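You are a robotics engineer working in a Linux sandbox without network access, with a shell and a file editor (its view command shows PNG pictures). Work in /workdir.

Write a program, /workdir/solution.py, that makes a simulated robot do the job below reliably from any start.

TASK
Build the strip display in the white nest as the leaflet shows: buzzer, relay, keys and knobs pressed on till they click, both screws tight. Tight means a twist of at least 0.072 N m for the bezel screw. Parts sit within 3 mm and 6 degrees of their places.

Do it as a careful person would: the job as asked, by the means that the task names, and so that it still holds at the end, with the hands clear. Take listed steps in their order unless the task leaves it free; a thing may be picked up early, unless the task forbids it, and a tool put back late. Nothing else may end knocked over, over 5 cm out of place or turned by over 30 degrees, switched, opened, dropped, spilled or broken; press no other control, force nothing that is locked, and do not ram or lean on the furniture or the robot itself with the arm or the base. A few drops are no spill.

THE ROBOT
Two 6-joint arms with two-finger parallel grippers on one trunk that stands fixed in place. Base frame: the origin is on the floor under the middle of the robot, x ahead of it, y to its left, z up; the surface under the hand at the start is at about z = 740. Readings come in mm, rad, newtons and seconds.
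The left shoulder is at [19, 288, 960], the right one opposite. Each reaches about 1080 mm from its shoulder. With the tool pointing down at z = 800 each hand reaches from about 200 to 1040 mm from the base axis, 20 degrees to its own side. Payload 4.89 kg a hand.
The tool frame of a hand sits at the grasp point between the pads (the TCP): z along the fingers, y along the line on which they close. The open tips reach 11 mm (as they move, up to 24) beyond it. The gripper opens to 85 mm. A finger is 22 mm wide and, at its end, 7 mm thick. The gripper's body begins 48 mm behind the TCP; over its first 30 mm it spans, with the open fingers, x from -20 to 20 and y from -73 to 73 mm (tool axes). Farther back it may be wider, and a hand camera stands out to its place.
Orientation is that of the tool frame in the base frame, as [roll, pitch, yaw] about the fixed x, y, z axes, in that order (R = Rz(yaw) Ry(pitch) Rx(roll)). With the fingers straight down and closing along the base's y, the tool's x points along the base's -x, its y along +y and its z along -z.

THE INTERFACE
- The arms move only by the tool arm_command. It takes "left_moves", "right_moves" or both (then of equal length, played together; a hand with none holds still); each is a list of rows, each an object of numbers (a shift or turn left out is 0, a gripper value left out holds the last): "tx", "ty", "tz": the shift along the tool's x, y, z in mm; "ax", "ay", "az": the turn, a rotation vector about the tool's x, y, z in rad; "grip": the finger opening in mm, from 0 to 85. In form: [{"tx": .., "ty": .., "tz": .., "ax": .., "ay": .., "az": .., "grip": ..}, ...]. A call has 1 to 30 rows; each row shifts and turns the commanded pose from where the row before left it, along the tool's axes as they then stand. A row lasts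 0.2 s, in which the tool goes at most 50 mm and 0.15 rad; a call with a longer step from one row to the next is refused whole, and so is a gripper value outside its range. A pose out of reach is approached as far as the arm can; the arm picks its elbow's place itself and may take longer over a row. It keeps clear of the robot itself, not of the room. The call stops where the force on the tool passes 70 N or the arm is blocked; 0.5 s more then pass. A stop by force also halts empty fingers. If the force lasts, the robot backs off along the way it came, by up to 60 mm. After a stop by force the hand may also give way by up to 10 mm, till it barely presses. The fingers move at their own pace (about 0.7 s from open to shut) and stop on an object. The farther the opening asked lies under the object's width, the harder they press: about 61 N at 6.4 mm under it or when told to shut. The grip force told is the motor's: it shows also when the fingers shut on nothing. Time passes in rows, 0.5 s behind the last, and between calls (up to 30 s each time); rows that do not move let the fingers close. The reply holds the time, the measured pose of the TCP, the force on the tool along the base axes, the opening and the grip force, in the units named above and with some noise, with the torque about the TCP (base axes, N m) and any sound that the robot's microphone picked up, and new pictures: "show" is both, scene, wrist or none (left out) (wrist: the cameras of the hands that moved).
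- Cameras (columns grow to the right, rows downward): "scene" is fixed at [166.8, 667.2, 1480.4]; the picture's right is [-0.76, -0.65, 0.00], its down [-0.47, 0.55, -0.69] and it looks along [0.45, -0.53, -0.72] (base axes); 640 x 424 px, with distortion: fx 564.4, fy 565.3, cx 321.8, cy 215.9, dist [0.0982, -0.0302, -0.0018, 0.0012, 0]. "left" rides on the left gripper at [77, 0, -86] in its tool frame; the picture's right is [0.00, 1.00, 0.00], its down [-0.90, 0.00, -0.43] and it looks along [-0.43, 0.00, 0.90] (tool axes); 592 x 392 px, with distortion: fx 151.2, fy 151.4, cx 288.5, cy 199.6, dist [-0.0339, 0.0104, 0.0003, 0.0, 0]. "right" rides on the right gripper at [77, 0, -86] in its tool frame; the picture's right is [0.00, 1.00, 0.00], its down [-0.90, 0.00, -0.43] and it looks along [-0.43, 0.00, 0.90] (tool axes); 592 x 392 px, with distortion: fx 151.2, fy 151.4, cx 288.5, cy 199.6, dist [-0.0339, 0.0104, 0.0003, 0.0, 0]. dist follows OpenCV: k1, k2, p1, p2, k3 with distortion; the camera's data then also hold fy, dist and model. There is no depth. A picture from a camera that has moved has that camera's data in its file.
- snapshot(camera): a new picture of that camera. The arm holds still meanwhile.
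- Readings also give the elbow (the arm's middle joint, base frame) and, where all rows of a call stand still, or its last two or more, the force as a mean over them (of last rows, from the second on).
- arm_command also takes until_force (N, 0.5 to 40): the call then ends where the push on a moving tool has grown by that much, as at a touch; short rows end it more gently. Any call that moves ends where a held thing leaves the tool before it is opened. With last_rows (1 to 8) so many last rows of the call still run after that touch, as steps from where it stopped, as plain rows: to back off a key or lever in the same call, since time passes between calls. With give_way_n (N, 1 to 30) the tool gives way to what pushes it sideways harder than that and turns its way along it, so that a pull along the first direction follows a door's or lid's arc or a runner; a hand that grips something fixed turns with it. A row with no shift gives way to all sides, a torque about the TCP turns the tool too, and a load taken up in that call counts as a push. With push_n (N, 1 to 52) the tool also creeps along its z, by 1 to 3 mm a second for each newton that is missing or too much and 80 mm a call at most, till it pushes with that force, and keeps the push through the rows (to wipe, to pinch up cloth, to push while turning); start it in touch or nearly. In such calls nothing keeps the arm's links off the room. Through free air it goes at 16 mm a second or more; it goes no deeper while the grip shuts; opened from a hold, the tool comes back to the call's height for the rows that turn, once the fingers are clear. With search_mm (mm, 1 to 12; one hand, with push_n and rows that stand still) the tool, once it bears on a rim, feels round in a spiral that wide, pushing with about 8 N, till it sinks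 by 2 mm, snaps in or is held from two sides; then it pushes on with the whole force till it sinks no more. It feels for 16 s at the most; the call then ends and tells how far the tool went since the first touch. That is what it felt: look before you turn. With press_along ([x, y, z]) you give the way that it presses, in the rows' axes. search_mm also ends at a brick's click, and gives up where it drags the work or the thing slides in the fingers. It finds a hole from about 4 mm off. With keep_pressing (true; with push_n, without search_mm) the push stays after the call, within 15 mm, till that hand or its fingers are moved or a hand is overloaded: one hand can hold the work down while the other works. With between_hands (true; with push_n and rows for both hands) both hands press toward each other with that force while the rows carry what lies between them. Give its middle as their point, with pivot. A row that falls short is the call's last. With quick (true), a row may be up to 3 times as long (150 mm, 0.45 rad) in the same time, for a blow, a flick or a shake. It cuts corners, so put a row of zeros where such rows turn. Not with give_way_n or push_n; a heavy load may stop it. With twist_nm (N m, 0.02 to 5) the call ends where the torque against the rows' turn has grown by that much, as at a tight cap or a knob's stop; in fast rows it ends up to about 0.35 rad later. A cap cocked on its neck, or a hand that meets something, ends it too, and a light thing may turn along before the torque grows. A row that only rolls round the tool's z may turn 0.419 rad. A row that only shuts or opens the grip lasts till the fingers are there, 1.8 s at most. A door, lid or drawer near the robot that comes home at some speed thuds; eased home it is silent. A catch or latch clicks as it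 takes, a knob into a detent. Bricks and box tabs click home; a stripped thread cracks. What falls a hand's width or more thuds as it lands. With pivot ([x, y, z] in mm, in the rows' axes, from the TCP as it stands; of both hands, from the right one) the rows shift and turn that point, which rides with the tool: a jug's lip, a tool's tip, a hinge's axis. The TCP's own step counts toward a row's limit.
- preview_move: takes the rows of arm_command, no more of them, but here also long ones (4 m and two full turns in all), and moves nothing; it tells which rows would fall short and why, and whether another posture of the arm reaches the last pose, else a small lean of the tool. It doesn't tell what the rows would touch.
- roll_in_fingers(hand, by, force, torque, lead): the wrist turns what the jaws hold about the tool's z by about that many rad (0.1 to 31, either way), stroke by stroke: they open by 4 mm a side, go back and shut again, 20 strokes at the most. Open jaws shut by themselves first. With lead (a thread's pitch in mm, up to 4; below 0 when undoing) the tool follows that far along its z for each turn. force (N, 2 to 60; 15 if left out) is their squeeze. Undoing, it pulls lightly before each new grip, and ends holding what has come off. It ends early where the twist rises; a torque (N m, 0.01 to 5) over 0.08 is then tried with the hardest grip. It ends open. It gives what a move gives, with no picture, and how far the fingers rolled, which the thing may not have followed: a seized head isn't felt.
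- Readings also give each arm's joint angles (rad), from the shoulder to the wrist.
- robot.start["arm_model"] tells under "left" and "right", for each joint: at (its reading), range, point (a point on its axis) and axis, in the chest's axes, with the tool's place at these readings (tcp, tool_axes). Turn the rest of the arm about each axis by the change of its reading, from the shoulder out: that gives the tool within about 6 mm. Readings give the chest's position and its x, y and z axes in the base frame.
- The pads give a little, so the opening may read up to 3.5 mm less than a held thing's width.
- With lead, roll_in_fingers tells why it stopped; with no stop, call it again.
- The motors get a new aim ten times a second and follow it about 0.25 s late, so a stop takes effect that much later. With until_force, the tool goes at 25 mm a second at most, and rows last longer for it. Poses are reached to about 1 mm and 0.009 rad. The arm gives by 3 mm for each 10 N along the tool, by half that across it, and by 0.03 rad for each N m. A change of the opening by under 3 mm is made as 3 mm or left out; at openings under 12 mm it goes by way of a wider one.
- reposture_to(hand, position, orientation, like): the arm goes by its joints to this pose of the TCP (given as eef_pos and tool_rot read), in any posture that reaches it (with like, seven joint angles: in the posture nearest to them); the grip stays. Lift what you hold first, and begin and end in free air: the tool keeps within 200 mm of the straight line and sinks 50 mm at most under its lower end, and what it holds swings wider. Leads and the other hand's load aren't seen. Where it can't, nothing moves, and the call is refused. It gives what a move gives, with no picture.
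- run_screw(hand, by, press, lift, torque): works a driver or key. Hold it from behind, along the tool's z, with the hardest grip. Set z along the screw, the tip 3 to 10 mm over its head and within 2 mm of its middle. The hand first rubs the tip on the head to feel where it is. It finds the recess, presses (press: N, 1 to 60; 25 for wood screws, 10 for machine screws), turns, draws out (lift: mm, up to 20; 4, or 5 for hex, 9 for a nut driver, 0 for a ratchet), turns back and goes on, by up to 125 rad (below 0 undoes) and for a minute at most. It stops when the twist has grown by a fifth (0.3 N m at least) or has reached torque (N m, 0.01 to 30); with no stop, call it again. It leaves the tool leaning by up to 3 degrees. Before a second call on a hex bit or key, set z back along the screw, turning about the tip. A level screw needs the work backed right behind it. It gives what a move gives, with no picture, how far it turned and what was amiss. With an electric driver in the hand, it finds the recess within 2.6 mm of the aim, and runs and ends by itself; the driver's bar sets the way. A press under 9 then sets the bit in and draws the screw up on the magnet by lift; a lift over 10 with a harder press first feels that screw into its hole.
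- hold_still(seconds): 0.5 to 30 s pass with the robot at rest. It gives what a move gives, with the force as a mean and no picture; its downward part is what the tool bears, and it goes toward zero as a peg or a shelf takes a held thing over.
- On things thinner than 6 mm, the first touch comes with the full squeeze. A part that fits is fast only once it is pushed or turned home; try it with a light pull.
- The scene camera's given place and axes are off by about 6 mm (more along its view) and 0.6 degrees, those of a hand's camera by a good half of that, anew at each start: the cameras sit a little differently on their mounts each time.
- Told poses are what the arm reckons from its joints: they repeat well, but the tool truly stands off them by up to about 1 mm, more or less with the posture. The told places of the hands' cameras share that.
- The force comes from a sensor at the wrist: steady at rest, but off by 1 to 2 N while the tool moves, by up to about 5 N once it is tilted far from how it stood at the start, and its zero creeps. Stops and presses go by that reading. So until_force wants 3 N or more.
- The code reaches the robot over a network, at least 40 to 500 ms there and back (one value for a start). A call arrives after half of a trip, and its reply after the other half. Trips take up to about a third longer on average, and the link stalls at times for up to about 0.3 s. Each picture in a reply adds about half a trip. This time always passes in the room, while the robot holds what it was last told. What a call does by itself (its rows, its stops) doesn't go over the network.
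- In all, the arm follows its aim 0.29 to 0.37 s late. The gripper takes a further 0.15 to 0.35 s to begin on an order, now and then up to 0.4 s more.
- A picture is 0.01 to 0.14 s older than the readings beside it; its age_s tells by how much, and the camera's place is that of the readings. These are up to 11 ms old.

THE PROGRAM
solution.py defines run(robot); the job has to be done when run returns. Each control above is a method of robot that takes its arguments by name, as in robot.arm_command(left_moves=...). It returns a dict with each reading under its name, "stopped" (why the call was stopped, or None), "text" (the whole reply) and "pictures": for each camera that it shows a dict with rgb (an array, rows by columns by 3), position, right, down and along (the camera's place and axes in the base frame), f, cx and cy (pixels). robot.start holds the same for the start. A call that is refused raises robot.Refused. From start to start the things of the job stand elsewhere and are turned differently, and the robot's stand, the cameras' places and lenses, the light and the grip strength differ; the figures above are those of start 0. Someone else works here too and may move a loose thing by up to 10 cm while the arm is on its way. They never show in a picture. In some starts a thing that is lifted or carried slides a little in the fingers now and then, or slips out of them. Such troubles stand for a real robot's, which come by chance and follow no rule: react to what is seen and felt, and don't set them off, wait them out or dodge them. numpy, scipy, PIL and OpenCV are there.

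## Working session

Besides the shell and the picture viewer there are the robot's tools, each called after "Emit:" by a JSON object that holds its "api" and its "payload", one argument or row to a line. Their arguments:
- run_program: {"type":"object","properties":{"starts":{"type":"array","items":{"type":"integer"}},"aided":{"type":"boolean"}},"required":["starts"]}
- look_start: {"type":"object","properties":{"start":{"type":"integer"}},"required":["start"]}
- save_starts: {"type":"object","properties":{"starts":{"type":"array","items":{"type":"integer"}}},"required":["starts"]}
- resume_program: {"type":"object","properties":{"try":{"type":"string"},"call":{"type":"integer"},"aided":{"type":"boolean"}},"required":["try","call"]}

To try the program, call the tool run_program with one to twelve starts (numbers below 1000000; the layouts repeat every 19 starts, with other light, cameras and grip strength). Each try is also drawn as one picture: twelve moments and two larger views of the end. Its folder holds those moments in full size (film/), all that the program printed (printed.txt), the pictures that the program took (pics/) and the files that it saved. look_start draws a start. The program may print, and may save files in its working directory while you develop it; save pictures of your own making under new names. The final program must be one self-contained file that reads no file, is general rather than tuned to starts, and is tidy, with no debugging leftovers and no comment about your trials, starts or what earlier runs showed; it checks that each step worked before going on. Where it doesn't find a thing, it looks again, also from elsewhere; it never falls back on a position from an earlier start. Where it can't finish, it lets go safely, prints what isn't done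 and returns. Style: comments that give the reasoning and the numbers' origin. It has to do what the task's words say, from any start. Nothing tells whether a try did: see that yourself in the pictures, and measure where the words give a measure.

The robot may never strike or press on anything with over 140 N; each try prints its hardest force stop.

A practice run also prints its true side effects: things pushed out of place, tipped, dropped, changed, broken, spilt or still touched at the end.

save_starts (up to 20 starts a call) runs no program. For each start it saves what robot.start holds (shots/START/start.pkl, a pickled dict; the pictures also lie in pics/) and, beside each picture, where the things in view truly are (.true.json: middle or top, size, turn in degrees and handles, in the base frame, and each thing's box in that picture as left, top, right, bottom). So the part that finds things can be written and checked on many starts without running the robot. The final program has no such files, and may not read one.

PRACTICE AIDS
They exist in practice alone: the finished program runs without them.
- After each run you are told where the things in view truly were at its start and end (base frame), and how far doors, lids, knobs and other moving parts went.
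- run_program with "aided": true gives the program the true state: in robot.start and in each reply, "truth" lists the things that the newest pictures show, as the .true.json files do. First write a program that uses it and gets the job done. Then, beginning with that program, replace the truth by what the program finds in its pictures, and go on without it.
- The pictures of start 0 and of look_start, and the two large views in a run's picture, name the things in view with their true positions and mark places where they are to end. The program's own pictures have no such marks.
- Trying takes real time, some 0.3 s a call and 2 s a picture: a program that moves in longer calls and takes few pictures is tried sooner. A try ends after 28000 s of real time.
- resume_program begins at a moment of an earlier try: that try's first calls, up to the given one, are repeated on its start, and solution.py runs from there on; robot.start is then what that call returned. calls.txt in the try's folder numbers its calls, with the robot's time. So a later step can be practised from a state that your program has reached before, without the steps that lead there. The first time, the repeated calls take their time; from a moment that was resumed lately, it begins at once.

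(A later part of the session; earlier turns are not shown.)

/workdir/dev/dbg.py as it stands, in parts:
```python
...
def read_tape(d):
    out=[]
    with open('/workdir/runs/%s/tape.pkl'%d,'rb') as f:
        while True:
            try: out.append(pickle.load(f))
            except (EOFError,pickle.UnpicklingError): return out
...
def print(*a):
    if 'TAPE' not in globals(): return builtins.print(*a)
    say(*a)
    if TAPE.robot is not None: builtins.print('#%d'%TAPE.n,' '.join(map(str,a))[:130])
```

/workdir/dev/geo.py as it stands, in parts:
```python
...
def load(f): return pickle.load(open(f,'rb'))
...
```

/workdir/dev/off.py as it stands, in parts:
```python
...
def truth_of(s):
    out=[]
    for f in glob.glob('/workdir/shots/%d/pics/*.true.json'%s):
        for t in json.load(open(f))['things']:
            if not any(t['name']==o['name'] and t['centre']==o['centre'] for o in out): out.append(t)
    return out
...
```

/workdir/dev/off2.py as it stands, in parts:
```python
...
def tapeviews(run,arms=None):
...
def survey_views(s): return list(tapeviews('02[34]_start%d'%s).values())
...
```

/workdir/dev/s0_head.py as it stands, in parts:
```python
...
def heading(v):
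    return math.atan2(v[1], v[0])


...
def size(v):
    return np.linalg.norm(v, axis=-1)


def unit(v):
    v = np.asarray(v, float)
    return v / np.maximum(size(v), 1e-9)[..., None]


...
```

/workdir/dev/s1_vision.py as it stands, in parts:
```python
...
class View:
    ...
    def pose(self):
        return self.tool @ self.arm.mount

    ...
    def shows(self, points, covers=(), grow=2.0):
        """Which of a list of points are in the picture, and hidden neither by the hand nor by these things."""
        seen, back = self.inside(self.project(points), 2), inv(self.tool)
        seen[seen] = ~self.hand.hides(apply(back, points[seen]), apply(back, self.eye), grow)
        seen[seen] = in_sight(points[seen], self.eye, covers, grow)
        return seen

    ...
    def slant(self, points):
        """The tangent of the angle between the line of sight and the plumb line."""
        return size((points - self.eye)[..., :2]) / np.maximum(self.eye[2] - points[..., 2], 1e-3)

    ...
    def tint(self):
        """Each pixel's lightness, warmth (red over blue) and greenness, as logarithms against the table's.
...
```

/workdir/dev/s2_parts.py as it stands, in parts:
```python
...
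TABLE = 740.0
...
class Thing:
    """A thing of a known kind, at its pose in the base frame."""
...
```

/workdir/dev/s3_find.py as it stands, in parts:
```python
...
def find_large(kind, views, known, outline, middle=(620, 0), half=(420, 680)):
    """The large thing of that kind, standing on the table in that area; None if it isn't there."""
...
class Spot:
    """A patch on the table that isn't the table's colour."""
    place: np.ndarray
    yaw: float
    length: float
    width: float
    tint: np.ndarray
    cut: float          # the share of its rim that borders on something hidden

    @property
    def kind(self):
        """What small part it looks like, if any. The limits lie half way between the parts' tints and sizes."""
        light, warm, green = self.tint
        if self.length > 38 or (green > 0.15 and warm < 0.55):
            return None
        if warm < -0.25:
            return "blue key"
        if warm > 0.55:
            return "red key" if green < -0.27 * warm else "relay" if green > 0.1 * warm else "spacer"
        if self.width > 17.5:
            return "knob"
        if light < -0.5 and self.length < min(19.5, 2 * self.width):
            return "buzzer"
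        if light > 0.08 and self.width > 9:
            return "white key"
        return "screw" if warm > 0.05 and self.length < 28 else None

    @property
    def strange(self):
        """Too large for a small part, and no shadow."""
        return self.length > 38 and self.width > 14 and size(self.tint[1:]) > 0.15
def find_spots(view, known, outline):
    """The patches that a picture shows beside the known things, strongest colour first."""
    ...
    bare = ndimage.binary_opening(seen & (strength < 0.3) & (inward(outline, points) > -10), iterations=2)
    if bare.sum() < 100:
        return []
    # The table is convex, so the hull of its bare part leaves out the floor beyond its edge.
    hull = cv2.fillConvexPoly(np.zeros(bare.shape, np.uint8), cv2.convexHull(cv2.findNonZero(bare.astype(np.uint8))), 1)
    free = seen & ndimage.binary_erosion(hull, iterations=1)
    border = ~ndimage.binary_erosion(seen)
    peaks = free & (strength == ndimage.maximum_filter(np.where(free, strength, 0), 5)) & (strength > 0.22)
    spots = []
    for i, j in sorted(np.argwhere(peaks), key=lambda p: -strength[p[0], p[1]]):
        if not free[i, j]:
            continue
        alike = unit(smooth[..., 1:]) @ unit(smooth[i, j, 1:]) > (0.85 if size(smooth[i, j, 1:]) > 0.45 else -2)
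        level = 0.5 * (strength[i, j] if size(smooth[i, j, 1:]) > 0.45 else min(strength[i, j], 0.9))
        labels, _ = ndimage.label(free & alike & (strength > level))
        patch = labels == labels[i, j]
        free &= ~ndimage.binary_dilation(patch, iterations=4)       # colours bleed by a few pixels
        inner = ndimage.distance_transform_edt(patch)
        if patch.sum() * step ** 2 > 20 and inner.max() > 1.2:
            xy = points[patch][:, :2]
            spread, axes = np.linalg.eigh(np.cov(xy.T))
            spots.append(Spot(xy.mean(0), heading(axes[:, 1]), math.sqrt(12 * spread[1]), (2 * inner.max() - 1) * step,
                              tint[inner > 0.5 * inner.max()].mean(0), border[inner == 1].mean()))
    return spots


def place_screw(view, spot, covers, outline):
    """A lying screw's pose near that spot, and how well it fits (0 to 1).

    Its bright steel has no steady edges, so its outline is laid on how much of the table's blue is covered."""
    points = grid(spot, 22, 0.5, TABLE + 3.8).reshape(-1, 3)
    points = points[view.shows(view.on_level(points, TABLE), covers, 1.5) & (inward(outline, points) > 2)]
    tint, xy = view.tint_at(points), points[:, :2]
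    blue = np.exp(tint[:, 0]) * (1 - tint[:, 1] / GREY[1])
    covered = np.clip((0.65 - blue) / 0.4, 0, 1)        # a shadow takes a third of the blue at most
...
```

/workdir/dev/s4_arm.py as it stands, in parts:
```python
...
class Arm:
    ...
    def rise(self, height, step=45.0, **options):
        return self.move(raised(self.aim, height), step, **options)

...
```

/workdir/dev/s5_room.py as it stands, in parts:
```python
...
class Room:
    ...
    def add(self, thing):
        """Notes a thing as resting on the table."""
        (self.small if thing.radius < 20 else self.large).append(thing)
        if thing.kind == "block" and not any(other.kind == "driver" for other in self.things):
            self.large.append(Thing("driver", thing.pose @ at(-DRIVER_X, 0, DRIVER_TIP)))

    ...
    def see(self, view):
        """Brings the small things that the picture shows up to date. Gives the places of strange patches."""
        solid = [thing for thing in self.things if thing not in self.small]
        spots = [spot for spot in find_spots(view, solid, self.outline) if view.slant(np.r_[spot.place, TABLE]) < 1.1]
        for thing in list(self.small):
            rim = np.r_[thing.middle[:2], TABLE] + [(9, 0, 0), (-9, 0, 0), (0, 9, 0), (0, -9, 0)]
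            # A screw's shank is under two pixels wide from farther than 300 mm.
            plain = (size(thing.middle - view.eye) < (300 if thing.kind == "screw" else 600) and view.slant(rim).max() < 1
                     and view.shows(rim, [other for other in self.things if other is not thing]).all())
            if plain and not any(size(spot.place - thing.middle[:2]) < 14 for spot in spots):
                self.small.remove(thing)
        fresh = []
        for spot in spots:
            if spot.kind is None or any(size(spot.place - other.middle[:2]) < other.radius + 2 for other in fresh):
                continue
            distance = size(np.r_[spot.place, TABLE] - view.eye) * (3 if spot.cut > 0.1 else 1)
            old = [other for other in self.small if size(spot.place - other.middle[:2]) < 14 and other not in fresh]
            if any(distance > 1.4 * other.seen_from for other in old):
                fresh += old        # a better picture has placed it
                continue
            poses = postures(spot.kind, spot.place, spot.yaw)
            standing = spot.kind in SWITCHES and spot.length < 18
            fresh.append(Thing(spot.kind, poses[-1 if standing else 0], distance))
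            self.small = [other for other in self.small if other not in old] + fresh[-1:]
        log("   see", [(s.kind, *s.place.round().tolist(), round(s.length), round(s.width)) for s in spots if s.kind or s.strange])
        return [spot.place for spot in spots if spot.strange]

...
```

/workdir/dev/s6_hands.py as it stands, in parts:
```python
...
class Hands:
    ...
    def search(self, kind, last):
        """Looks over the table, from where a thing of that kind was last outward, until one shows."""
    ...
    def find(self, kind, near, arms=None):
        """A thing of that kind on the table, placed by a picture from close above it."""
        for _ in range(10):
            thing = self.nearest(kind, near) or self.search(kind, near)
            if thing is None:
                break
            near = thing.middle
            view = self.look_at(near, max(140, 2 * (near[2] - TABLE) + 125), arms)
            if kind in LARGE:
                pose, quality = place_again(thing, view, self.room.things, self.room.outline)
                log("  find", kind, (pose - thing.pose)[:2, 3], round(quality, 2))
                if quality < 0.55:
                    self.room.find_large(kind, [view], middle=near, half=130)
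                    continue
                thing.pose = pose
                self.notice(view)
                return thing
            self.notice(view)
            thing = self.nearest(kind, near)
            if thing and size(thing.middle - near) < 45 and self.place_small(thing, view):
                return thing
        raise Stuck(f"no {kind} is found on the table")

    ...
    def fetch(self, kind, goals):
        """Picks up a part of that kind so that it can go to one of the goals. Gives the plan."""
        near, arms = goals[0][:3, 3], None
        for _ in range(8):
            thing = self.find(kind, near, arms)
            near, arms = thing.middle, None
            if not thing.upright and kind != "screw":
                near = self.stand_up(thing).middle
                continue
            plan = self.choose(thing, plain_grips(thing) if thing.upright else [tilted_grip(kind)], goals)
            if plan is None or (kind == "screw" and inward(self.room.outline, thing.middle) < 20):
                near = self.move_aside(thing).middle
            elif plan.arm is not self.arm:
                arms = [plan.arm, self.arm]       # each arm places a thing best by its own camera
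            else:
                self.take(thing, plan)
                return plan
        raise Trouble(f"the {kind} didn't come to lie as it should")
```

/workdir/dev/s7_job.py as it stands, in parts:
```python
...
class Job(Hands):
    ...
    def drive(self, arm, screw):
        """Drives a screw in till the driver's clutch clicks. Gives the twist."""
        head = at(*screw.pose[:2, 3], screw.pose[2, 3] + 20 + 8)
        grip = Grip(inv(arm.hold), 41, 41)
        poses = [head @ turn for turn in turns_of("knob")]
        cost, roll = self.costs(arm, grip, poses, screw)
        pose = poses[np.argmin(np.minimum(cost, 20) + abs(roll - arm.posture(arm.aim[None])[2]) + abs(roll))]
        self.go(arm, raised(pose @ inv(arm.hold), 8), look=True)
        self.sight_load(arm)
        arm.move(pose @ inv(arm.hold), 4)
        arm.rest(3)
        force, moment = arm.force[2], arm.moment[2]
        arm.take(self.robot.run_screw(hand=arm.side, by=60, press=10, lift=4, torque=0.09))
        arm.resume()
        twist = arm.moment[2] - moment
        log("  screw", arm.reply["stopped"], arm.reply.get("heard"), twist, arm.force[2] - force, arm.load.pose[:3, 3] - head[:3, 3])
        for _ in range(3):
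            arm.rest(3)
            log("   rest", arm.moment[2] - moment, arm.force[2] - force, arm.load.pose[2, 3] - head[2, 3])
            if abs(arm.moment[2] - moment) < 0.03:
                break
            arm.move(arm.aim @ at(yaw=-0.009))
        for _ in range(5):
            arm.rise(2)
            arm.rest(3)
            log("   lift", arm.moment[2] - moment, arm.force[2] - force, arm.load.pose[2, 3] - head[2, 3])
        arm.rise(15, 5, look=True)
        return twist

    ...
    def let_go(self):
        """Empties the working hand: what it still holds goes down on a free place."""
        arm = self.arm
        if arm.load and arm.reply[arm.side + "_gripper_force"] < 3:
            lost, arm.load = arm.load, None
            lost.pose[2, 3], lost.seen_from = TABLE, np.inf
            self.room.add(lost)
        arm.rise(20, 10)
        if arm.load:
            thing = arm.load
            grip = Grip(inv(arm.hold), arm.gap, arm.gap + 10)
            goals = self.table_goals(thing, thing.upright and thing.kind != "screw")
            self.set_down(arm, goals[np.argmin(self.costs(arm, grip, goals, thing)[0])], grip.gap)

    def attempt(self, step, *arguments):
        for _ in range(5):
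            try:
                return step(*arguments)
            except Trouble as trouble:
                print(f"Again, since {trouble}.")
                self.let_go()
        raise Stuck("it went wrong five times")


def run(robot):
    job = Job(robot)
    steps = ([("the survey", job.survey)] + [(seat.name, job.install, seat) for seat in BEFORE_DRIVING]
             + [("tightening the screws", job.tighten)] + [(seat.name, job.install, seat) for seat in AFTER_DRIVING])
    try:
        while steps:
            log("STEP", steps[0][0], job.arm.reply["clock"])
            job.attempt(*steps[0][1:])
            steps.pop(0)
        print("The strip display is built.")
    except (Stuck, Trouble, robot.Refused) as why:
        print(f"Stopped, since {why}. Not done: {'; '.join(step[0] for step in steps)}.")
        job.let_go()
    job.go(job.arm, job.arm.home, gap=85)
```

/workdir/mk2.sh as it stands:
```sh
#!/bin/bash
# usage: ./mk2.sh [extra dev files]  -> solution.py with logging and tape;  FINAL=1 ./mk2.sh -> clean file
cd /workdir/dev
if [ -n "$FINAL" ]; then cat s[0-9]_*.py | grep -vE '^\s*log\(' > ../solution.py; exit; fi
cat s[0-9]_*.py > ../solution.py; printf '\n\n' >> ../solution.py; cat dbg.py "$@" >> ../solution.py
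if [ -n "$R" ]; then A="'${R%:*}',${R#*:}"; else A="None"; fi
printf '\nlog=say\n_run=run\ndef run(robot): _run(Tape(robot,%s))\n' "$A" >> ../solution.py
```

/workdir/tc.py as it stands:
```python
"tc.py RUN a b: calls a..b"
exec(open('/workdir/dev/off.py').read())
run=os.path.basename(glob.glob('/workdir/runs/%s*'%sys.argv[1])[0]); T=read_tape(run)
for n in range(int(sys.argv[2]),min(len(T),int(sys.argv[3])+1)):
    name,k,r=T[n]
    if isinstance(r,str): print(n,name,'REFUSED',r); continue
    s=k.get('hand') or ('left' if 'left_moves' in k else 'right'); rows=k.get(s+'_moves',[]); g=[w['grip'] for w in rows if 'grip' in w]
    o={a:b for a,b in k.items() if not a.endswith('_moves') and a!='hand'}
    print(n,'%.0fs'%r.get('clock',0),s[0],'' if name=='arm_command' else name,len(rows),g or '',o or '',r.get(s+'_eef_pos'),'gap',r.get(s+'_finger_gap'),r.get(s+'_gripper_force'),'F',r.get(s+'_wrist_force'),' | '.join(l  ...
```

View /workdir/tmp/o.png

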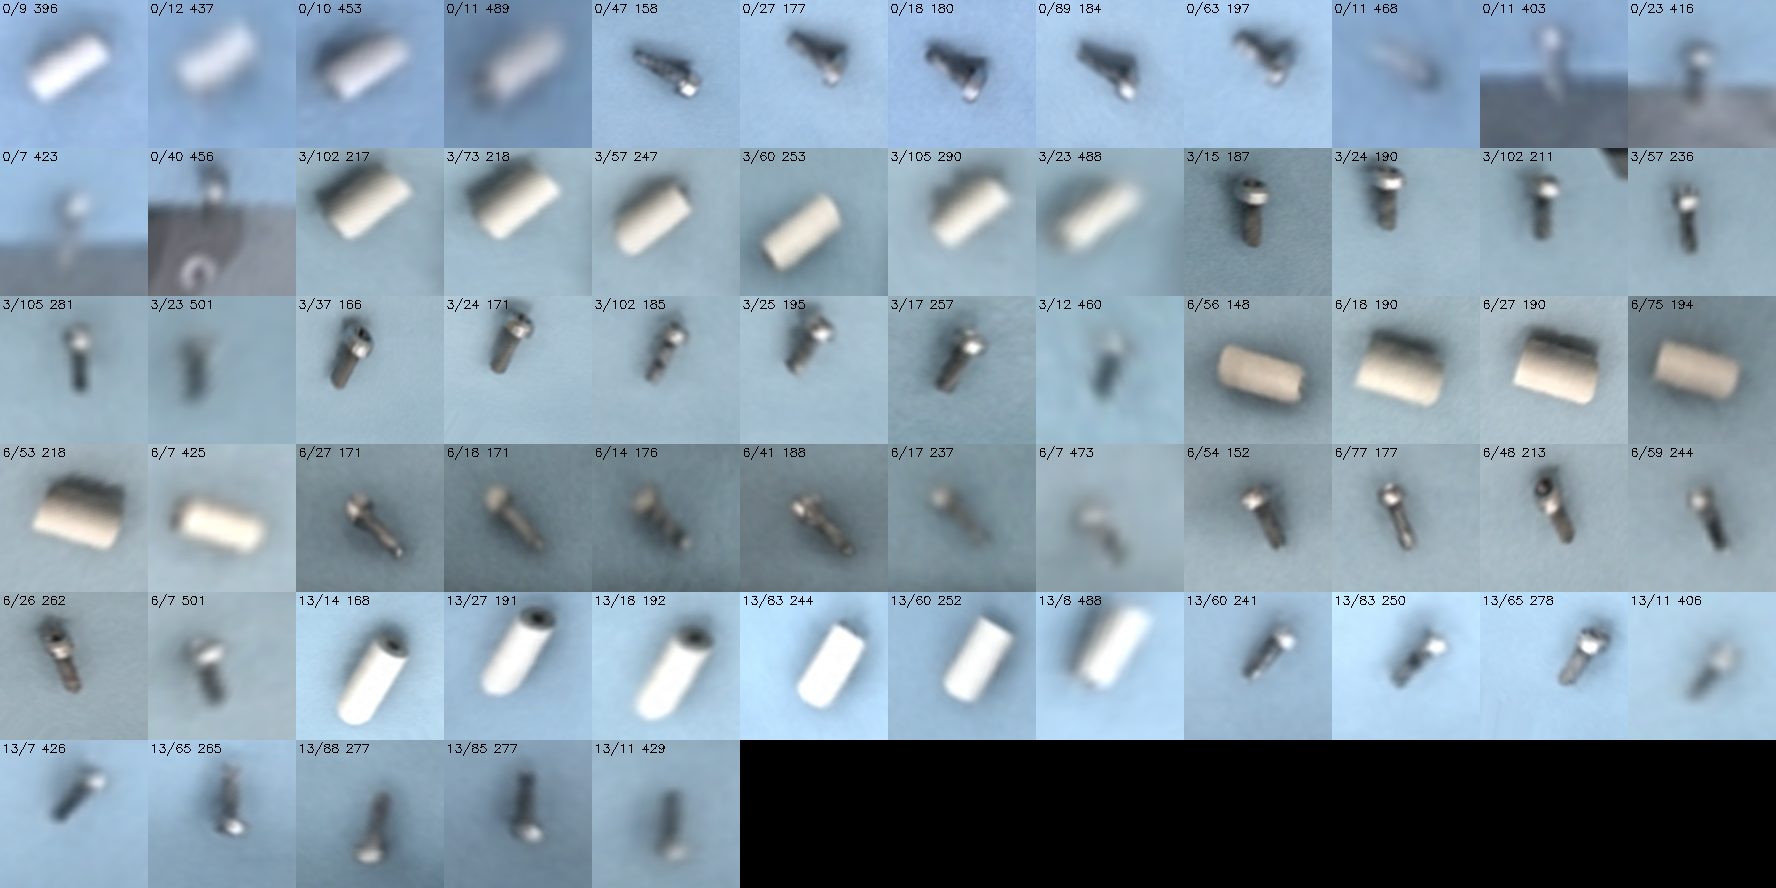

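```bash
cd /workdir && python3 - <<'E'
p='dev/s3_find.py'; s=open(p).read()
a=s.index("    spots = []\n    for i, j in sorted(np.argwhere(peaks)"); b=s.index("def place_screw")
s=s[:a]+'''    spots = []
    for i, j in sorted(np.argwhere(peaks), key=lambda p: -strength[p[0], p[1]]):
        if not free[i, j]:
            continue
        coloured = size(smooth[i, j, 1:]) > 0.45
        alike = unit(smooth[..., 1:]) @ unit(smooth[i, j, 1:]) > (0.85 if coloured else -2)
        labels, _ = ndimage.label(free & alike & (strength > 0.5 * (strength[i, j] if coloured else min(strength[i, j], 0.9))))
        patch = ndimage.binary_fill_holes(labels == labels[i, j])
        area, inner = patch.sum() * step ** 2, ndimage.distance_transform_edt(patch)
        if coloured and area < 60 and smooth[ndimage.binary_dilation(patch) & ~patch, 0].mean() < -0.6:
            continue        # the brass dot on the black buzzer
        free &= ~ndimage.binary_dilation(patch, iterations=4)       # colours bleed by a few pixels
        if area > 20 and inner.max() > 1.2:
            xy = points[patch][:, :2]
            spread, axes = np.linalg.eigh(np.cov(xy.T))
            spots.append(Spot(xy.mean(0), heading(axes[:, 1]), math.sqrt(12 * spread[1]), (2 * inner.max() - 1) * step,
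                              np.median(tint[inner > 0.3 * inner.max()], 0), border[inner == 1].mean()))
    return spots


'''+s[b:]
open(p,'w').write(s)
E
cat > tmp/t5.py <<'E'
exec(open('/workdir/dev/off2.py').read())
from collections import defaultdict, Counter
R=[]; t0=time.time()
KIND={'orange spacer':'spacer','round buzzer':'buzzer','yellow relay':'relay','red key cap':'red key','blue key cap':'blue key','white key cap':'white key','bezel screw':'screw','silver knob':'knob'}
for s,O,K in pickle.load(open('/workdir/tmp/large.pkl','rb')):
    tr=[t for t in truth_of(s) if t['size'][0]<30]
    if s in (0,3,6,13): V=tapeviews('025_start%d'%s)
    elif s%2==0: V=dict(enumerate(survey_views(s)))
    else: continue
    for n,v in V.items():
        KK=[Thing(k,p) for k,p in K]
        sp=find_spots(v,KK,O)
        for t in tr:
            c=np.array([t['centre']],float); rim=c+[(10,0,0),(-10,0,0),(0,10,0),(0,-10,0)]
            if v.slant(c)[0]>1.0 or not v.shows(rim,KK).all(): continue
            near=[p for p in sp if size(p.place-c[0,:2])<17]
            R.append((KIND[t['name']],s,n,size(c[0]-v.eye),v.slant(c)[0],[(p.length,p.width,*p.tint,p.cut) for p in near]))
pickle.dump(R,open('/workdir/tmp/feat.pkl','wb')); print(time.time()-t0)
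E
cat > tmp/t6.py <<'E'
exec(open('/workdir/dev/off2.py').read())
from collections import defaultdict, Counter
R=pickle.load(open('/workdir/tmp/feat.pkl','rb'))
for lo,hi in ((0,210),(210,330),(330,700)):
  print('--',lo,hi)
  for k in sorted({r[0] for r in R}):
    rr=[r for r in R if r[0]==k and lo<r[3]<=hi]
    C=Counter(tuple(Spot(0,0,f[0],f[1],np.array(f[2:5]),f[5]).kind for f in r[5]) for r in rr)
    v=np.array([r[5][0][:5] for r in rr if r[5]])
    print(k,dict(C)); 
    if len(v): print('     ',np.percentile(v,[0,50,100],axis=0).T.round(2).tolist())
E
python3 tmp/t5.py && python3 tmp/t6.py
```

```text
188.72423481941223
-- 0 210
blue key {('blue key',): 19}
      [[21.76, 23.75, 26.26], [9.39, 10.83, 12.9], [-0.49, -0.42, -0.32], [-0.88, -0.77, -0.63], [-0.21, -0.19, -0.17]]
buzzer {('buzzer',): 22, ('spacer',): 2, (): 2}
      [[11.12, 14.99, 19.2], [6.22, 12.19, 13.01], [-1.14, -0.98, -0.75], [0.22, 0.32, 0.57], [-0.04, -0.03, 0.03]]
knob {('knob',): 11, ('knob', None): 6}
      [[19.98, 21.62, 23.61], [20.77, 21.8, 23.73], [-0.03, 0.08, 0.41], [0.15, 0.3, 0.34], [-0.04, -0.03, -0.03]]
red key {('red key',): 2}
      [[21.1, 21.71, 22.32], [9.75, 10.25, 10.74], [-0.7, -0.65, -0.59], [1.37, 1.39, 1.41], [-0.52, -0.51, -0.51]]
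relay {('relay',): 16}
      [[15.48, 18.64, 20.72], [11.13, 12.72, 14.95], [-0.26, -0.07, 0.01], [0.85, 1.17, 1.9], [0.22, 0.3, 0.58]]
screw {('screw',): 25, (None, 'screw'): 1, ('screw', 'screw'): 1, (None,): 2}
      [[7.78, 16.78, 24.13], [4.14, 5.49, 8.01], [-0.84, -0.44, -0.06], [0.02, 0.2, 0.26], [-0.03, -0.02, -0.01]]
spacer {('spacer',): 42, ('spacer', 'spacer'): 3}
      [[5.04, 12.31, 16.02], [4.24, 7.31, 9.42], [-1.33, -0.66, -0.41], [1.25, 1.58, 1.9], [-0.03, 0.01, 0.12]]
white key {('white key',): 8, ('screw',): 2}
      [[22.63, 25.51, 27.64], [11.68, 12.61, 17.2], [-0.01, 0.22, 0.3], [0.25, 0.27, 0.33], [-0.03, -0.02, -0.01]]
-- 210 330
blue key {('blue key',): 22}
      [[20.29, 22.87, 29.09], [8.19, 11.12, 12.72], [-0.61, -0.45, -0.36], [-0.88, -0.69, -0.61], [-0.19, -0.18, -0.16]]
buzzer {('buzzer',): 22}
      [[8.2, 14.49, 19.0], [6.41, 9.84, 12.72], [-1.18, -0.93, -0.68], [0.25, 0.3, 0.44], [-0.04, -0.02, 0.01]]
knob {('knob',): 16, ('knob', 'buzzer'): 1, ('knob', None): 2}
      [[19.55, 21.21, 23.85], [19.74, 21.36, 24.44], [-0.08, 0.05, 0.37], [0.14, 0.3, 0.34], [-0.04, -0.03, -0.02]]
red key {('red key',): 12}
      [[20.46, 21.69, 24.41], [8.19, 9.83, 11.03], [-0.86, -0.69, -0.61], [1.16, 1.27, 1.47], [-0.54, -0.49, -0.44]]
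relay {('relay',): 21}
      [[15.04, 17.55, 19.7], [10.99, 13.42, 15.44], [-0.27, -0.1, -0.02], [0.99, 1.36, 1.67], [0.24, 0.38, 0.47]]
screw {('screw',): 39, ('screw', 'screw'): 6}
      [[6.42, 15.1, 22.52], [3.56, 5.38, 7.41], [-0.86, -0.26, 0.01], [0.1, 0.15, 0.21], [-0.03, -0.02, -0.02]]
spacer {('spacer',): 99}
      [[8.01, 12.38, 16.53], [5.45, 7.17, 8.88], [-0.95, -0.52, -0.26], [0.95, 1.38, 1.79], [-0.1, -0.02, 0.08]]
white key {('screw',): 3, ('white key',): 19}
      [[22.15, 24.16, 27.54], [12.31, 12.64, 17.44], [0.0, 0.21, 0.33], [0.24, 0.27, 0.31], [-0.03, -0.02, -0.01]]
-- 330 700
blue key {('blue key',): 50}
      [[18.56, 21.61, 25.76], [7.97, 10.72, 14.28], [-0.77, -0.49, -0.37], [-0.77, -0.56, -0.32], [-0.18, -0.14, -0.1]]
buzzer {('buzzer',): 52}
      [[8.6, 13.01, 19.15], [6.63, 7.99, 12.24], [-1.1, -0.87, -0.6], [-0.1, 0.15, 0.26], [-0.04, -0.01, 0.01]]
knob {('knob',): 55, ('screw',): 3, ('knob', None): 1}
      [[19.6, 21.1, 23.93], [17.2, 20.7, 22.81], [-0.23, 0.0, 0.58], [0.14, 0.26, 0.31], [-0.05, -0.03, -0.01]]
red key {('red key',): 43, ('screw',): 1}
      [[18.69, 21.06, 25.7], [6.91, 10.73, 14.28], [-0.87, -0.58, -0.34], [0.51, 0.9, 1.27], [-0.48, -0.38, -0.22]]
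relay {('relay',): 55}
      [[13.71, 16.81, 20.34], [10.7, 12.25, 14.32], [-0.26, -0.11, -0.02], [0.85, 1.09, 1.76], [0.17, 0.26, 0.54]]
screw {('screw',): 94, (): 7, (None,): 4, ('screw', 'screw'): 2}
      [[6.9, 11.5, 21.88], [4.04, 6.91, 10.72], [-0.6, -0.15, 0.0], [0.05, 0.1, 0.17], [-0.03, -0.01, -0.0]]
spacer {('spacer',): 198, ('screw',): 2}
      [[10.41, 13.04, 16.96], [4.21, 10.43, 11.51], [-0.66, -0.37, -0.12], [0.53, 0.86, 1.31], [-0.12, -0.09, -0.02]]
white key {('white key',): 46}
      [[18.03, 24.19, 29.35], [10.41, 12.26, 17.22], [0.08, 0.15, 0.26], [0.21, 0.24, 0.3], [-0.03, -0.02, -0.01]]
```

```bash
cd /workdir && python3 tc.py 025_start0 33 110 70 | cut -c1-190 | grep -n -B4 -A1 "left the tool"; grep -l "left the tool" runs/*/printed.txt runs/*/calls.txt; python3 - <<'E'
exec(open('/workdir/dev/off2.py').read())
for d in sorted(glob.glob('runs/*/tape.pkl')):
    T=read_tape(d.split('/')[1]); n=[i for i,e in enumerate(T) if not isinstance(e[2],str) and 'left the tool' in e[2]['text']]
    print(d.split('/')[1],len(T),n,end='; ')
E
```

```text
1-33 119s l  1   [688.3, 319.4, 783.8] gap 60.5 0.1 F [0.4, -0.1, 0.0] 
2-34 121s l  8  {'until_force': 6} [688.3, 319.5, 766.2] gap 60.5 0.0 F [0.4, -0.1, 0.1] 
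3-35 123s l  1 [46.0]  [688.3, 319.4, 766.4] gap 50.8 35.4 F [0.5, 0.0, -0.1] 
4-36 125s l  2   [688.6, 318.6, 781.8] gap 50.8 35.7 F [0.7, 0.0, -2.4] 
5:37 128s l  13  {'show': 'wrist'} [651.9, 98.5, 798.9] gap 45.6 0.0 F [0.2, 0.3, -0.5] stopped in row 8 (left hand): the held thing left the tool; the comman
6-38 129s l  2   [652.0, 98.8, 819.0] gap 45.6 0.0 F [0.1, 0.1, -0.4] 
--
11-43 142s l  1   [673.6, 215.9, 782.8] gap 60.5 0.1 F [0.0, 0.3, -0.2] 
12-44 144s l  8  {'until_force': 6} [674.1, 216.2, 765.2] gap 60.5 0.2 F [0.5, 0.2, 0.2] 
13-45 146s l  1 [46.0]  [674.0, 216.2, 765.3] gap 50.8 35.7 F [0.6, 0.0, 0.4] 
14-46 148s l  2   [673.6, 216.1, 780.9] gap 50.8 35.8 F [0.6, 0.0, -2.2] 
15:47 152s l  27  {'show': 'wrist'} [653.2, 102.4, 799.9] gap 46.5 0.1 F [0.5, 0.0, -0.2] stopped in row 14 (left hand): the held thing left the tool; the comma
16-48 153s l  2   [653.4, 102.8, 819.9] gap 46.5 0.1 F [0.3, 0.3, -0.1] 
--
68-100 302s l  2   [635.5, 241.4, 782.9] gap 16.1 60.5 F [0.5, 0.0, -0.8] 
69-101 309s l  30   [635.7, 13.9, 830.0] gap 16.1 60.9 F [0.3, 0.2, -0.8] 
70-102 311s l  5  {'show': 'wrist'} [635.5, -2.6, 817.2] gap 16.1 61.0 F [0.1, 0.3, -0.2] 
71-103 312s l  2   [635.5, -2.7, 837.1] gap 16.1 60.0 F [0.3, 0.4, -0.9] 
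72:104 317s l  30   [638.2, 164.3, 831.2] gap 9.9 0.1 F [0.4, -0.1, 0.1] stopped in row 20 (left hand): the held thing left the tool; the comma
73-105 319s l  2   [638.3, 164.6, 851.2] gap 9.9 0.0 F [0.2, 0.0, -0.4] 
runs/013_start0/printed.txt
runs/017_start0/printed.txtTraceback (most recent call last):
  File "<stdin>", line 4, in <module>
TypeError: print() got an unexpected keyword argument 'end'
```

```bash
cd /workdir && cat >> dev/off2.py <<'E'
print=builtins.print
E
python3 - <<'E'
exec(open('/workdir/dev/off2.py').read())
for d in sorted(glob.glob('runs/*/tape.pkl')):
    T=read_tape(d.split('/')[1]); n=[i for i,e in enumerate(T) if not isinstance(e[2],str) and 'left the tool' in e[2]['text']]
    if len(T)>20: print(d.split('/')[1],len(T),n,end='; ')
T=read_tape('025_start0'); print(); print(T[37][2]['text'])
E
python3 tc.py 012_start0 30 42 70 | cut -c1-190;  python3 tc.py 017_start0 0 400 70 | cut -c1-190 | grep -B4 -A1 "left the tool"; python3 tc.py 025_start0 30 110 10 | grep -E "\[[0-9.]+\] " | cut -c1-120
```

```text
012_start0 191 [39]; 013_start0 40 [39]; 014_start0 79 []; 015_start0 238 []; 016_start0 253 []; 017_start0 48 [47]; 018_start0 96 []; 019_start0 135 []; 020_start0 35 []; 021_start0 35 []; 022_start0 127 []; 025_start0 107 [37, 47, 104]; 025_start13 94 []; 025_start3 111 []; 025_start6 93 []; 
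clock: 127.5
left_eef_pos: [651.9, 98.5, 798.9]
left_tool_rot: [3.14, 0.007, -1.644]
left_wrist_force: [0.2, 0.3, -0.5]
left_moment: [-0.03, 0.03, 0.0]
left_finger_gap: 45.6
left_gripper_force: 0.0
left_joint angles: [0.298, 0.663, 0.0, 1.609, 2.269, 1.576, 1.796]
left_elbow: [308.2, 335.9, 1295.0]
right_eef_pos: [429.7, -420.2, 1045.6]
right_tool_rot: [3.14, 0.002, 3.141]
right_wrist_force: [0.3, -0.6, 0.3]
right_moment: [0.08, 0.04, 0.0]
right_finger_gap: 0.0
right_gripper_force: 48.9
right_joint angles: [-0.374, -0.339, 0.0, 2.098, 1.759, 1.567, -0.374]
right_elbow: [-69.0, -361.9, 1361.0]
left joints allow a turn about the tool's z of: [4.712, -1.222]
chest position: [-0.1, -0.0, 960.1]
chest axes: [[1.0, -0.0001, 0.0], [0.0001, 1.0, 0.0], [0.0, 0.0, 1.0]]
stopped in row 8 (left hand): the held thing left the tool; the commanded pose is now the measured one
30 86s l  18  {'until_force': 8} [635.2, 1.1, 775.9] gap 50.8 35.8 F [0.1, 0.0, -1.7] stopped in row 18 (left hand): the force on the tool changed by as muc
31 88s l  1 [62.0]  [635.2, 1.0, 776.2] gap 62.3 0.1 F [0.3, -0.1, 0.0] 
32 89s l  2   [635.2, 1.0, 825.2] gap 62.3 0.1 F [0.6, -0.1, -0.6] 
33 93s l  15 [85.0] {'show': 'wrist'} [695.1, 1.2, 824.7] gap 85.2 0.0 F [0.3, 0.0, 0.1] 
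34 98s l  15 [28.0] {'show': 'wrist'} [592.4, 410.1, 795.7] gap 27.9 0.1 F [0.6, -0.2, 0.2] 
35 99s l  4   [594.2, 353.7, 782.0] gap 27.9 0.1 F [0.3, 0.2, 0.1] 
36 102s l  6  {'until_force': 6} [594.4, 353.9, 766.8] gap 27.9 0.1 F [0.5, 0.1, 0.0] 
37 104s l  2 [9.6] {'show': 'wrist'} [594.4, 353.9, 766.8] gap 16.1 50.3 F [0.5, 0.3, 0.3] 
38 105s l  3   [594.1, 353.7, 797.2] gap 16.1 50.5 F [0.3, -0.1, -1.1] 
39 111s l  26  {'show': 'wrist'} [636.2, -2.7, 823.2] gap 6.5 0.1 F [0.3, 0.3, 0.0] stopped in row 25 (left hand): the held thing left the tool; the comma
40 112s l  1   [636.7, -2.0, 815.4] gap 9.6 0.1 F [0.4, 0.6, 2.3] 
41 114s l  28  {'until_force': 5} [636.5, -2.1, 815.4] gap 9.6 0.1 F [0.6, 0.3, 0.9] stopped in row 5 (left hand): the force on the tool changed by as much
42 116s l  1 [28.0]  [636.5, -2.1, 815.3] gap 28.5 0.1 F [0.3, 0.2, 0.2] 
43 118s l  2   [635.8, 1.2, 836.9] gap 70.4 0.0 F [0.3, 0.0, -0.3] 
44 122s l  15 [85.0] {'show': 'wrist'} [694.9, -0.0, 849.0] gap 85.2 0.1 F [-0.3, 0.2, -0.2] 
45 125s l  7 [85.0] {'show': 'wrist'} [607.1, 57.5, 793.6] gap 85.9 3.7 F [-9.7, 2.9, 54.7] 
46 128s l  1 [20.0]  [609.8, 56.8, 804.4] gap 53.3 9.8 F [-3.0, 1.3, 17.8] stopped in row 1 (left hand): the force on the tool passed its limit a
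47 128s l  10   [610.3, 57.3, 808.0] gap 17.1 0.1 F [-0.5, -0.4, 4.4] stopped in row 1 (left hand): the held thing left the tool; the comman
31 114s l  10 [85.0] {'show': 'wrist'} [743.6, 352.0, 808.8] gap 85.2 0.0 F [0.2, 0.0, 0.2] 
32 117s l  7 [60.5] {'show': 'wrist'} [688.9, 318.7, 786.5] gap 60.5 0.2 F [0.4, 0.2, 0.4] 
35 123s l  1 [46.0]  [688.3, 319.4, 766.4] gap 50.8 35.4 F [0.5, 0.0, -0.1] 
39 131s l  7 [85.0] {'show': 'wrist'} [659.6, 165.1, 804.9] gap 85.2 0.1 F [0.6, -0.1, 0.0] 
42 140s l  7 [60.5] {'show': 'wrist'} [672.9, 215.1, 784.7] gap 60.5 0.1 F [0.3, 0.2, 0.2] 
45 146s l  1 [46.0]  [674.0, 216.2, 765.3] gap 50.8 35.7 F [0.6, 0.0, 0.4] 
49 156s l  7 [85.0] {'show': 'wrist'} [706.4, 91.4, 804.9] gap 85.2 0.1 F [-0.2, 0.3, -0.1] 
54 168s l  7 [60.5] {'show': 'wrist'} [729.5, 154.8, 785.7] gap 60.5 0.1 F [0.8, 0.0, 0.1] 
57 174s l  1 [46.0]  [728.8, 155.5, 766.1] gap 51.1 35.3 F [0.1, 0.2, 0.5] 
62 187s l  1 [60.5]  [634.3, -1.1, 772.4] gap 60.5 0.0 F [0.5, 0.1, 0.2] 
63 190s l  9 [85.0] {'show': 'wrist'} [638.7, 67.4, 811.6] gap 85.2 0.1 F [0.6, -0.2, -0.3] 
65 196s l  7 [26.2] {'show': 'wrist'} [593.8, 354.0, 785.9] gap 26.0 0.1 F [-0.1, 0.4, -0.5] 
68 202s l  1 [9.2]  [593.6, 354.0, 767.3] gap 16.1 60.7 F [-0.3, 0.6, 0.9] 
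75 225s l  1 [26.1]  [638.3, 242.8, 766.9] gap 25.7 0.1 F [0.3, -0.1, 0.3] 
76 228s l  10 [85.0] {'show': 'wrist'} [600.1, 284.8, 808.0] gap 85.2 0.0 F [0.3, 0.2, -0.1] 
77 231s l  7 [26.2] {'show': 'wrist'} [638.2, 242.5, 786.4] gap 26.0 0.0 F [0.0, 0.4, 0.3] 
80 238s l  1 [9.2]  [638.5, 242.4, 766.9] gap 16.1 60.5 F [-0.5, 0.0, 1.3] 
94 288s l  1 [26.1]  [635.4, 242.0, 766.5] gap 25.7 0.0 F [0.4, -0.1, 0.1] 
95 291s l  10 [85.0] {'show': 'wrist'} [598.9, 285.3, 808.1] gap 85.2 0.1 F [0.4, -0.3, -0.8] 
96 294s l  7 [26.2] {'show': 'wrist'} [636.0, 242.0, 786.6] gap 26.4 0.2 F [-0.3, 0.2, 0.0] 
99 300s l  1 [9.2]  [635.3, 241.1, 767.3] gap 16.1 60.7 F [0.4, -0.2, 0.1] 
106 322s l  9 [85.0]  [429.6, 420.8, 1044.2] gap 85.2 0.0 F [0.0, -0.1, -0.2] 
```

```bash
cd /workdir && python3 - <<'E'
p='dev/s3_find.py'; s=open(p).read()
a=s.index("        if warm < -0.25:"); b=s.index("    @property\n    def strange")
s=s[:a]+'''        if warm < -0.25:
            return "blue key"
        if green < -0.18 and warm > 0.3:
            return "red key"
        if warm > 0.42 - 0.3 * min(light, 0):
            return "relay" if green > 0.12 * warm else "spacer"
        if self.width > max(16.5, 0.75 * self.length):
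            return "knob"
        if light < -0.55 and self.width > max(6, 0.45 * self.length):
            return "buzzer"
        if light > -0.2 and warm > 0.19 and self.width > 9.5:
            return "white key"
        return "screw" if warm > 0.05 and self.length < 28 else None

'''+s[b:]
open(p,'w').write(s)
p='dev/s5_room.py'; s=open(p).read()
s=s.replace("        for spot in spots:\n            if spot.kind is None","        for spot in sorted(spots, key=lambda spot: -spot.length * spot.width):\n            if spot.kind is None")
s=s.replace("if view.slant(np.r_[spot.place, TABLE]) < 1.1]","\n                 if view.slant(np.r_[spot.place, TABLE]) < 1.1 and size(spot.place) < 900]".lstrip(' '))
open(p,'w').write(s)
p='dev/s6_hands.py'; s=open(p).read()
s=s.replace("if quality < 0.55:\n                    self.room.find_large(kind, [view], middle=near, half=130)","if quality < 0.8:\n                    self.search(kind, near)")
open(p,'w').write(s)
p='dev/s7_job.py'; s=open(p).read()
s=s.replace('''            lost.pose[2, 3], lost.seen_from = TABLE, np.inf
            self.room.add(lost)
        arm.rise(20, 10)
''','''            arm.rise(40)
            self.search(lost.kind, lost.middle)
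        arm.rise(20, 10)
''')
s=s.replace('''            try:
                return step(*arguments)
            except Trouble as trouble:
                print(f"Again, since {trouble}.")
                self.let_go()
''','''            try:
                if self.arm.load:
                    self.let_go()
                return step(*arguments)
            except Trouble as trouble:
                print(f"Again, since {trouble}.")
''')
s=s.replace("for _ in range(5):\n            try:","for _ in range(8):\n            try:")
s=s.replace("Not done: {'; '.join(step[0] for step in steps)}.","Not done: {steps[0][0]}, and the {len(steps) - 1} steps after it.")
open(p,'w').write(s)
E
python3 tmp/t6.py | grep -v "^   "; python3 - <<'E'
import pickle
R=pickle.load(open('/workdir/tmp/feat.pkl','rb'))
print([r[:5] for r in R if r[0]=='buzzer' and not r[5]])
E
./mk2.sh; grep -n "size(spot.place) < 900" -B2 -A1 dev/s5_room.py
```

```text
-- 0 210
blue key {('blue key',): 19}
buzzer {('buzzer',): 24, (): 2}
knob {('knob',): 11, ('knob', None): 6}
red key {('red key',): 2}
relay {('relay',): 16}
screw {('screw',): 25, (None, 'screw'): 1, ('screw', 'screw'): 1, (None,): 2}
spacer {('spacer',): 42, ('spacer', 'spacer'): 3}
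white key {('white key',): 9, ('knob',): 1}
-- 210 330
blue key {('blue key',): 22}
buzzer {('buzzer',): 22}
knob {('knob',): 16, ('knob', None): 3}
red key {('red key',): 12}
relay {('relay',): 21}
screw {('screw',): 39, ('screw', 'screw'): 6}
spacer {('spacer',): 99}
white key {('white key',): 21, ('knob',): 1}
-- 330 700
blue key {('blue key',): 50}
buzzer {('buzzer',): 52}
knob {('knob',): 58, ('knob', None): 1}
red key {('red key',): 44}
relay {('relay',): 55}
screw {('screw',): 93, (): 7, (None,): 4, ('screw', 'screw'): 2, ('buzzer',): 1}
spacer {('spacer',): 200}
white key {('white key',): 46}
[('buzzer', 3, 76, np.float64(130.2620068312064), np.float64(0.10688620408475143)), ('buzzer', 13, 56, np.float64(130.7900106973932), np.float64(0.09527054565192956))]
42-        solid = [thing for thing in self.things if thing not in self.small]
43-        spots = [spot for spot in find_spots(view, solid, self.outline) 
44:                 if view.slant(np.r_[spot.place, TABLE]) < 1.1 and size(spot.place) < 900]
45-        for thing in list(self.small):
```

```bash
cd /workdir && python3 - <<'E'
p='dev/s3_find.py'; s=open(p).read()
a=s.index("    spots = []\n    for i, j in sorted(np.argwhere(peaks)"); b=s.index("        free &= ~ndimage.binary_dilation(patch, iterations=4)")
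s=s[:a]+'''    hue, spots = unit(smooth[..., 1:]), []

    def spread_from(seed, where):
        labels, _ = ndimage.label(free & where)
        return ndimage.binary_fill_holes(labels == labels[seed])

    for seed in sorted(map(tuple, np.argwhere(peaks)), key=lambda seed: -strength[seed]):
        if not free[seed]:
            continue
        patch = spread_from(seed, strength > 0.5 * min(strength[seed], 0.9))
        if size(smooth[seed][1:]) > 0.45:
            # A coloured thing ends where its own hue does. A mere dot of colour is the black buzzer's brass.
            coloured = spread_from(seed, (hue @ hue[seed] > 0.85) & (strength > 0.5 * strength[seed]))
            if coloured.sum() * step ** 2 > 60 or np.median(smooth[patch, 0]) > -0.6:
                patch = coloured
        area, inner = patch.sum() * step ** 2, ndimage.distance_transform_edt(patch)
'''+s[b:]
s=s.replace("self.width > max(16.5, 0.75 * self.length)","self.width > max(16.5, 0.82 * self.length)")
open(p,'w').write(s)
p='dev/s5_room.py'; s=open(p).read()
s=s.replace("self.outline) \n","self.outline)\n")
open(p,'w').write(s)
E
python3 tmp/t5.py; python3 tmp/t6.py | grep -v "^   "; ./mk2.sh
```

```text
154.69610047340393
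-- 0 210
blue key {('blue key',): 19}
buzzer {('buzzer',): 26}
knob {('knob',): 11, ('knob', None): 6}
red key {('red key',): 2}
relay {('relay',): 16}
screw {('screw',): 25, (None, 'screw'): 1, ('screw', 'screw'): 1, (None,): 2}
spacer {('spacer',): 41, ('spacer', 'spacer'): 4}
white key {('white key',): 10}
-- 210 330
blue key {('blue key',): 22}
buzzer {('buzzer',): 22}
knob {('knob',): 16, ('knob', None): 3}
red key {('red key',): 12}
relay {('relay',): 21}
screw {('screw',): 39, ('screw', 'screw'): 6}
spacer {('spacer',): 99}
white key {('white key',): 22}
-- 330 700
blue key {('blue key',): 50}
buzzer {('buzzer',): 52}
knob {('knob',): 57, ('white key',): 1, ('knob', None): 1}
red key {('red key',): 44}
relay {('relay',): 55}
screw {('screw',): 93, (): 7, (None,): 4, ('screw', 'screw'): 2, ('buzzer',): 1}
spacer {('spacer',): 200}
white key {('white key',): 46}
```

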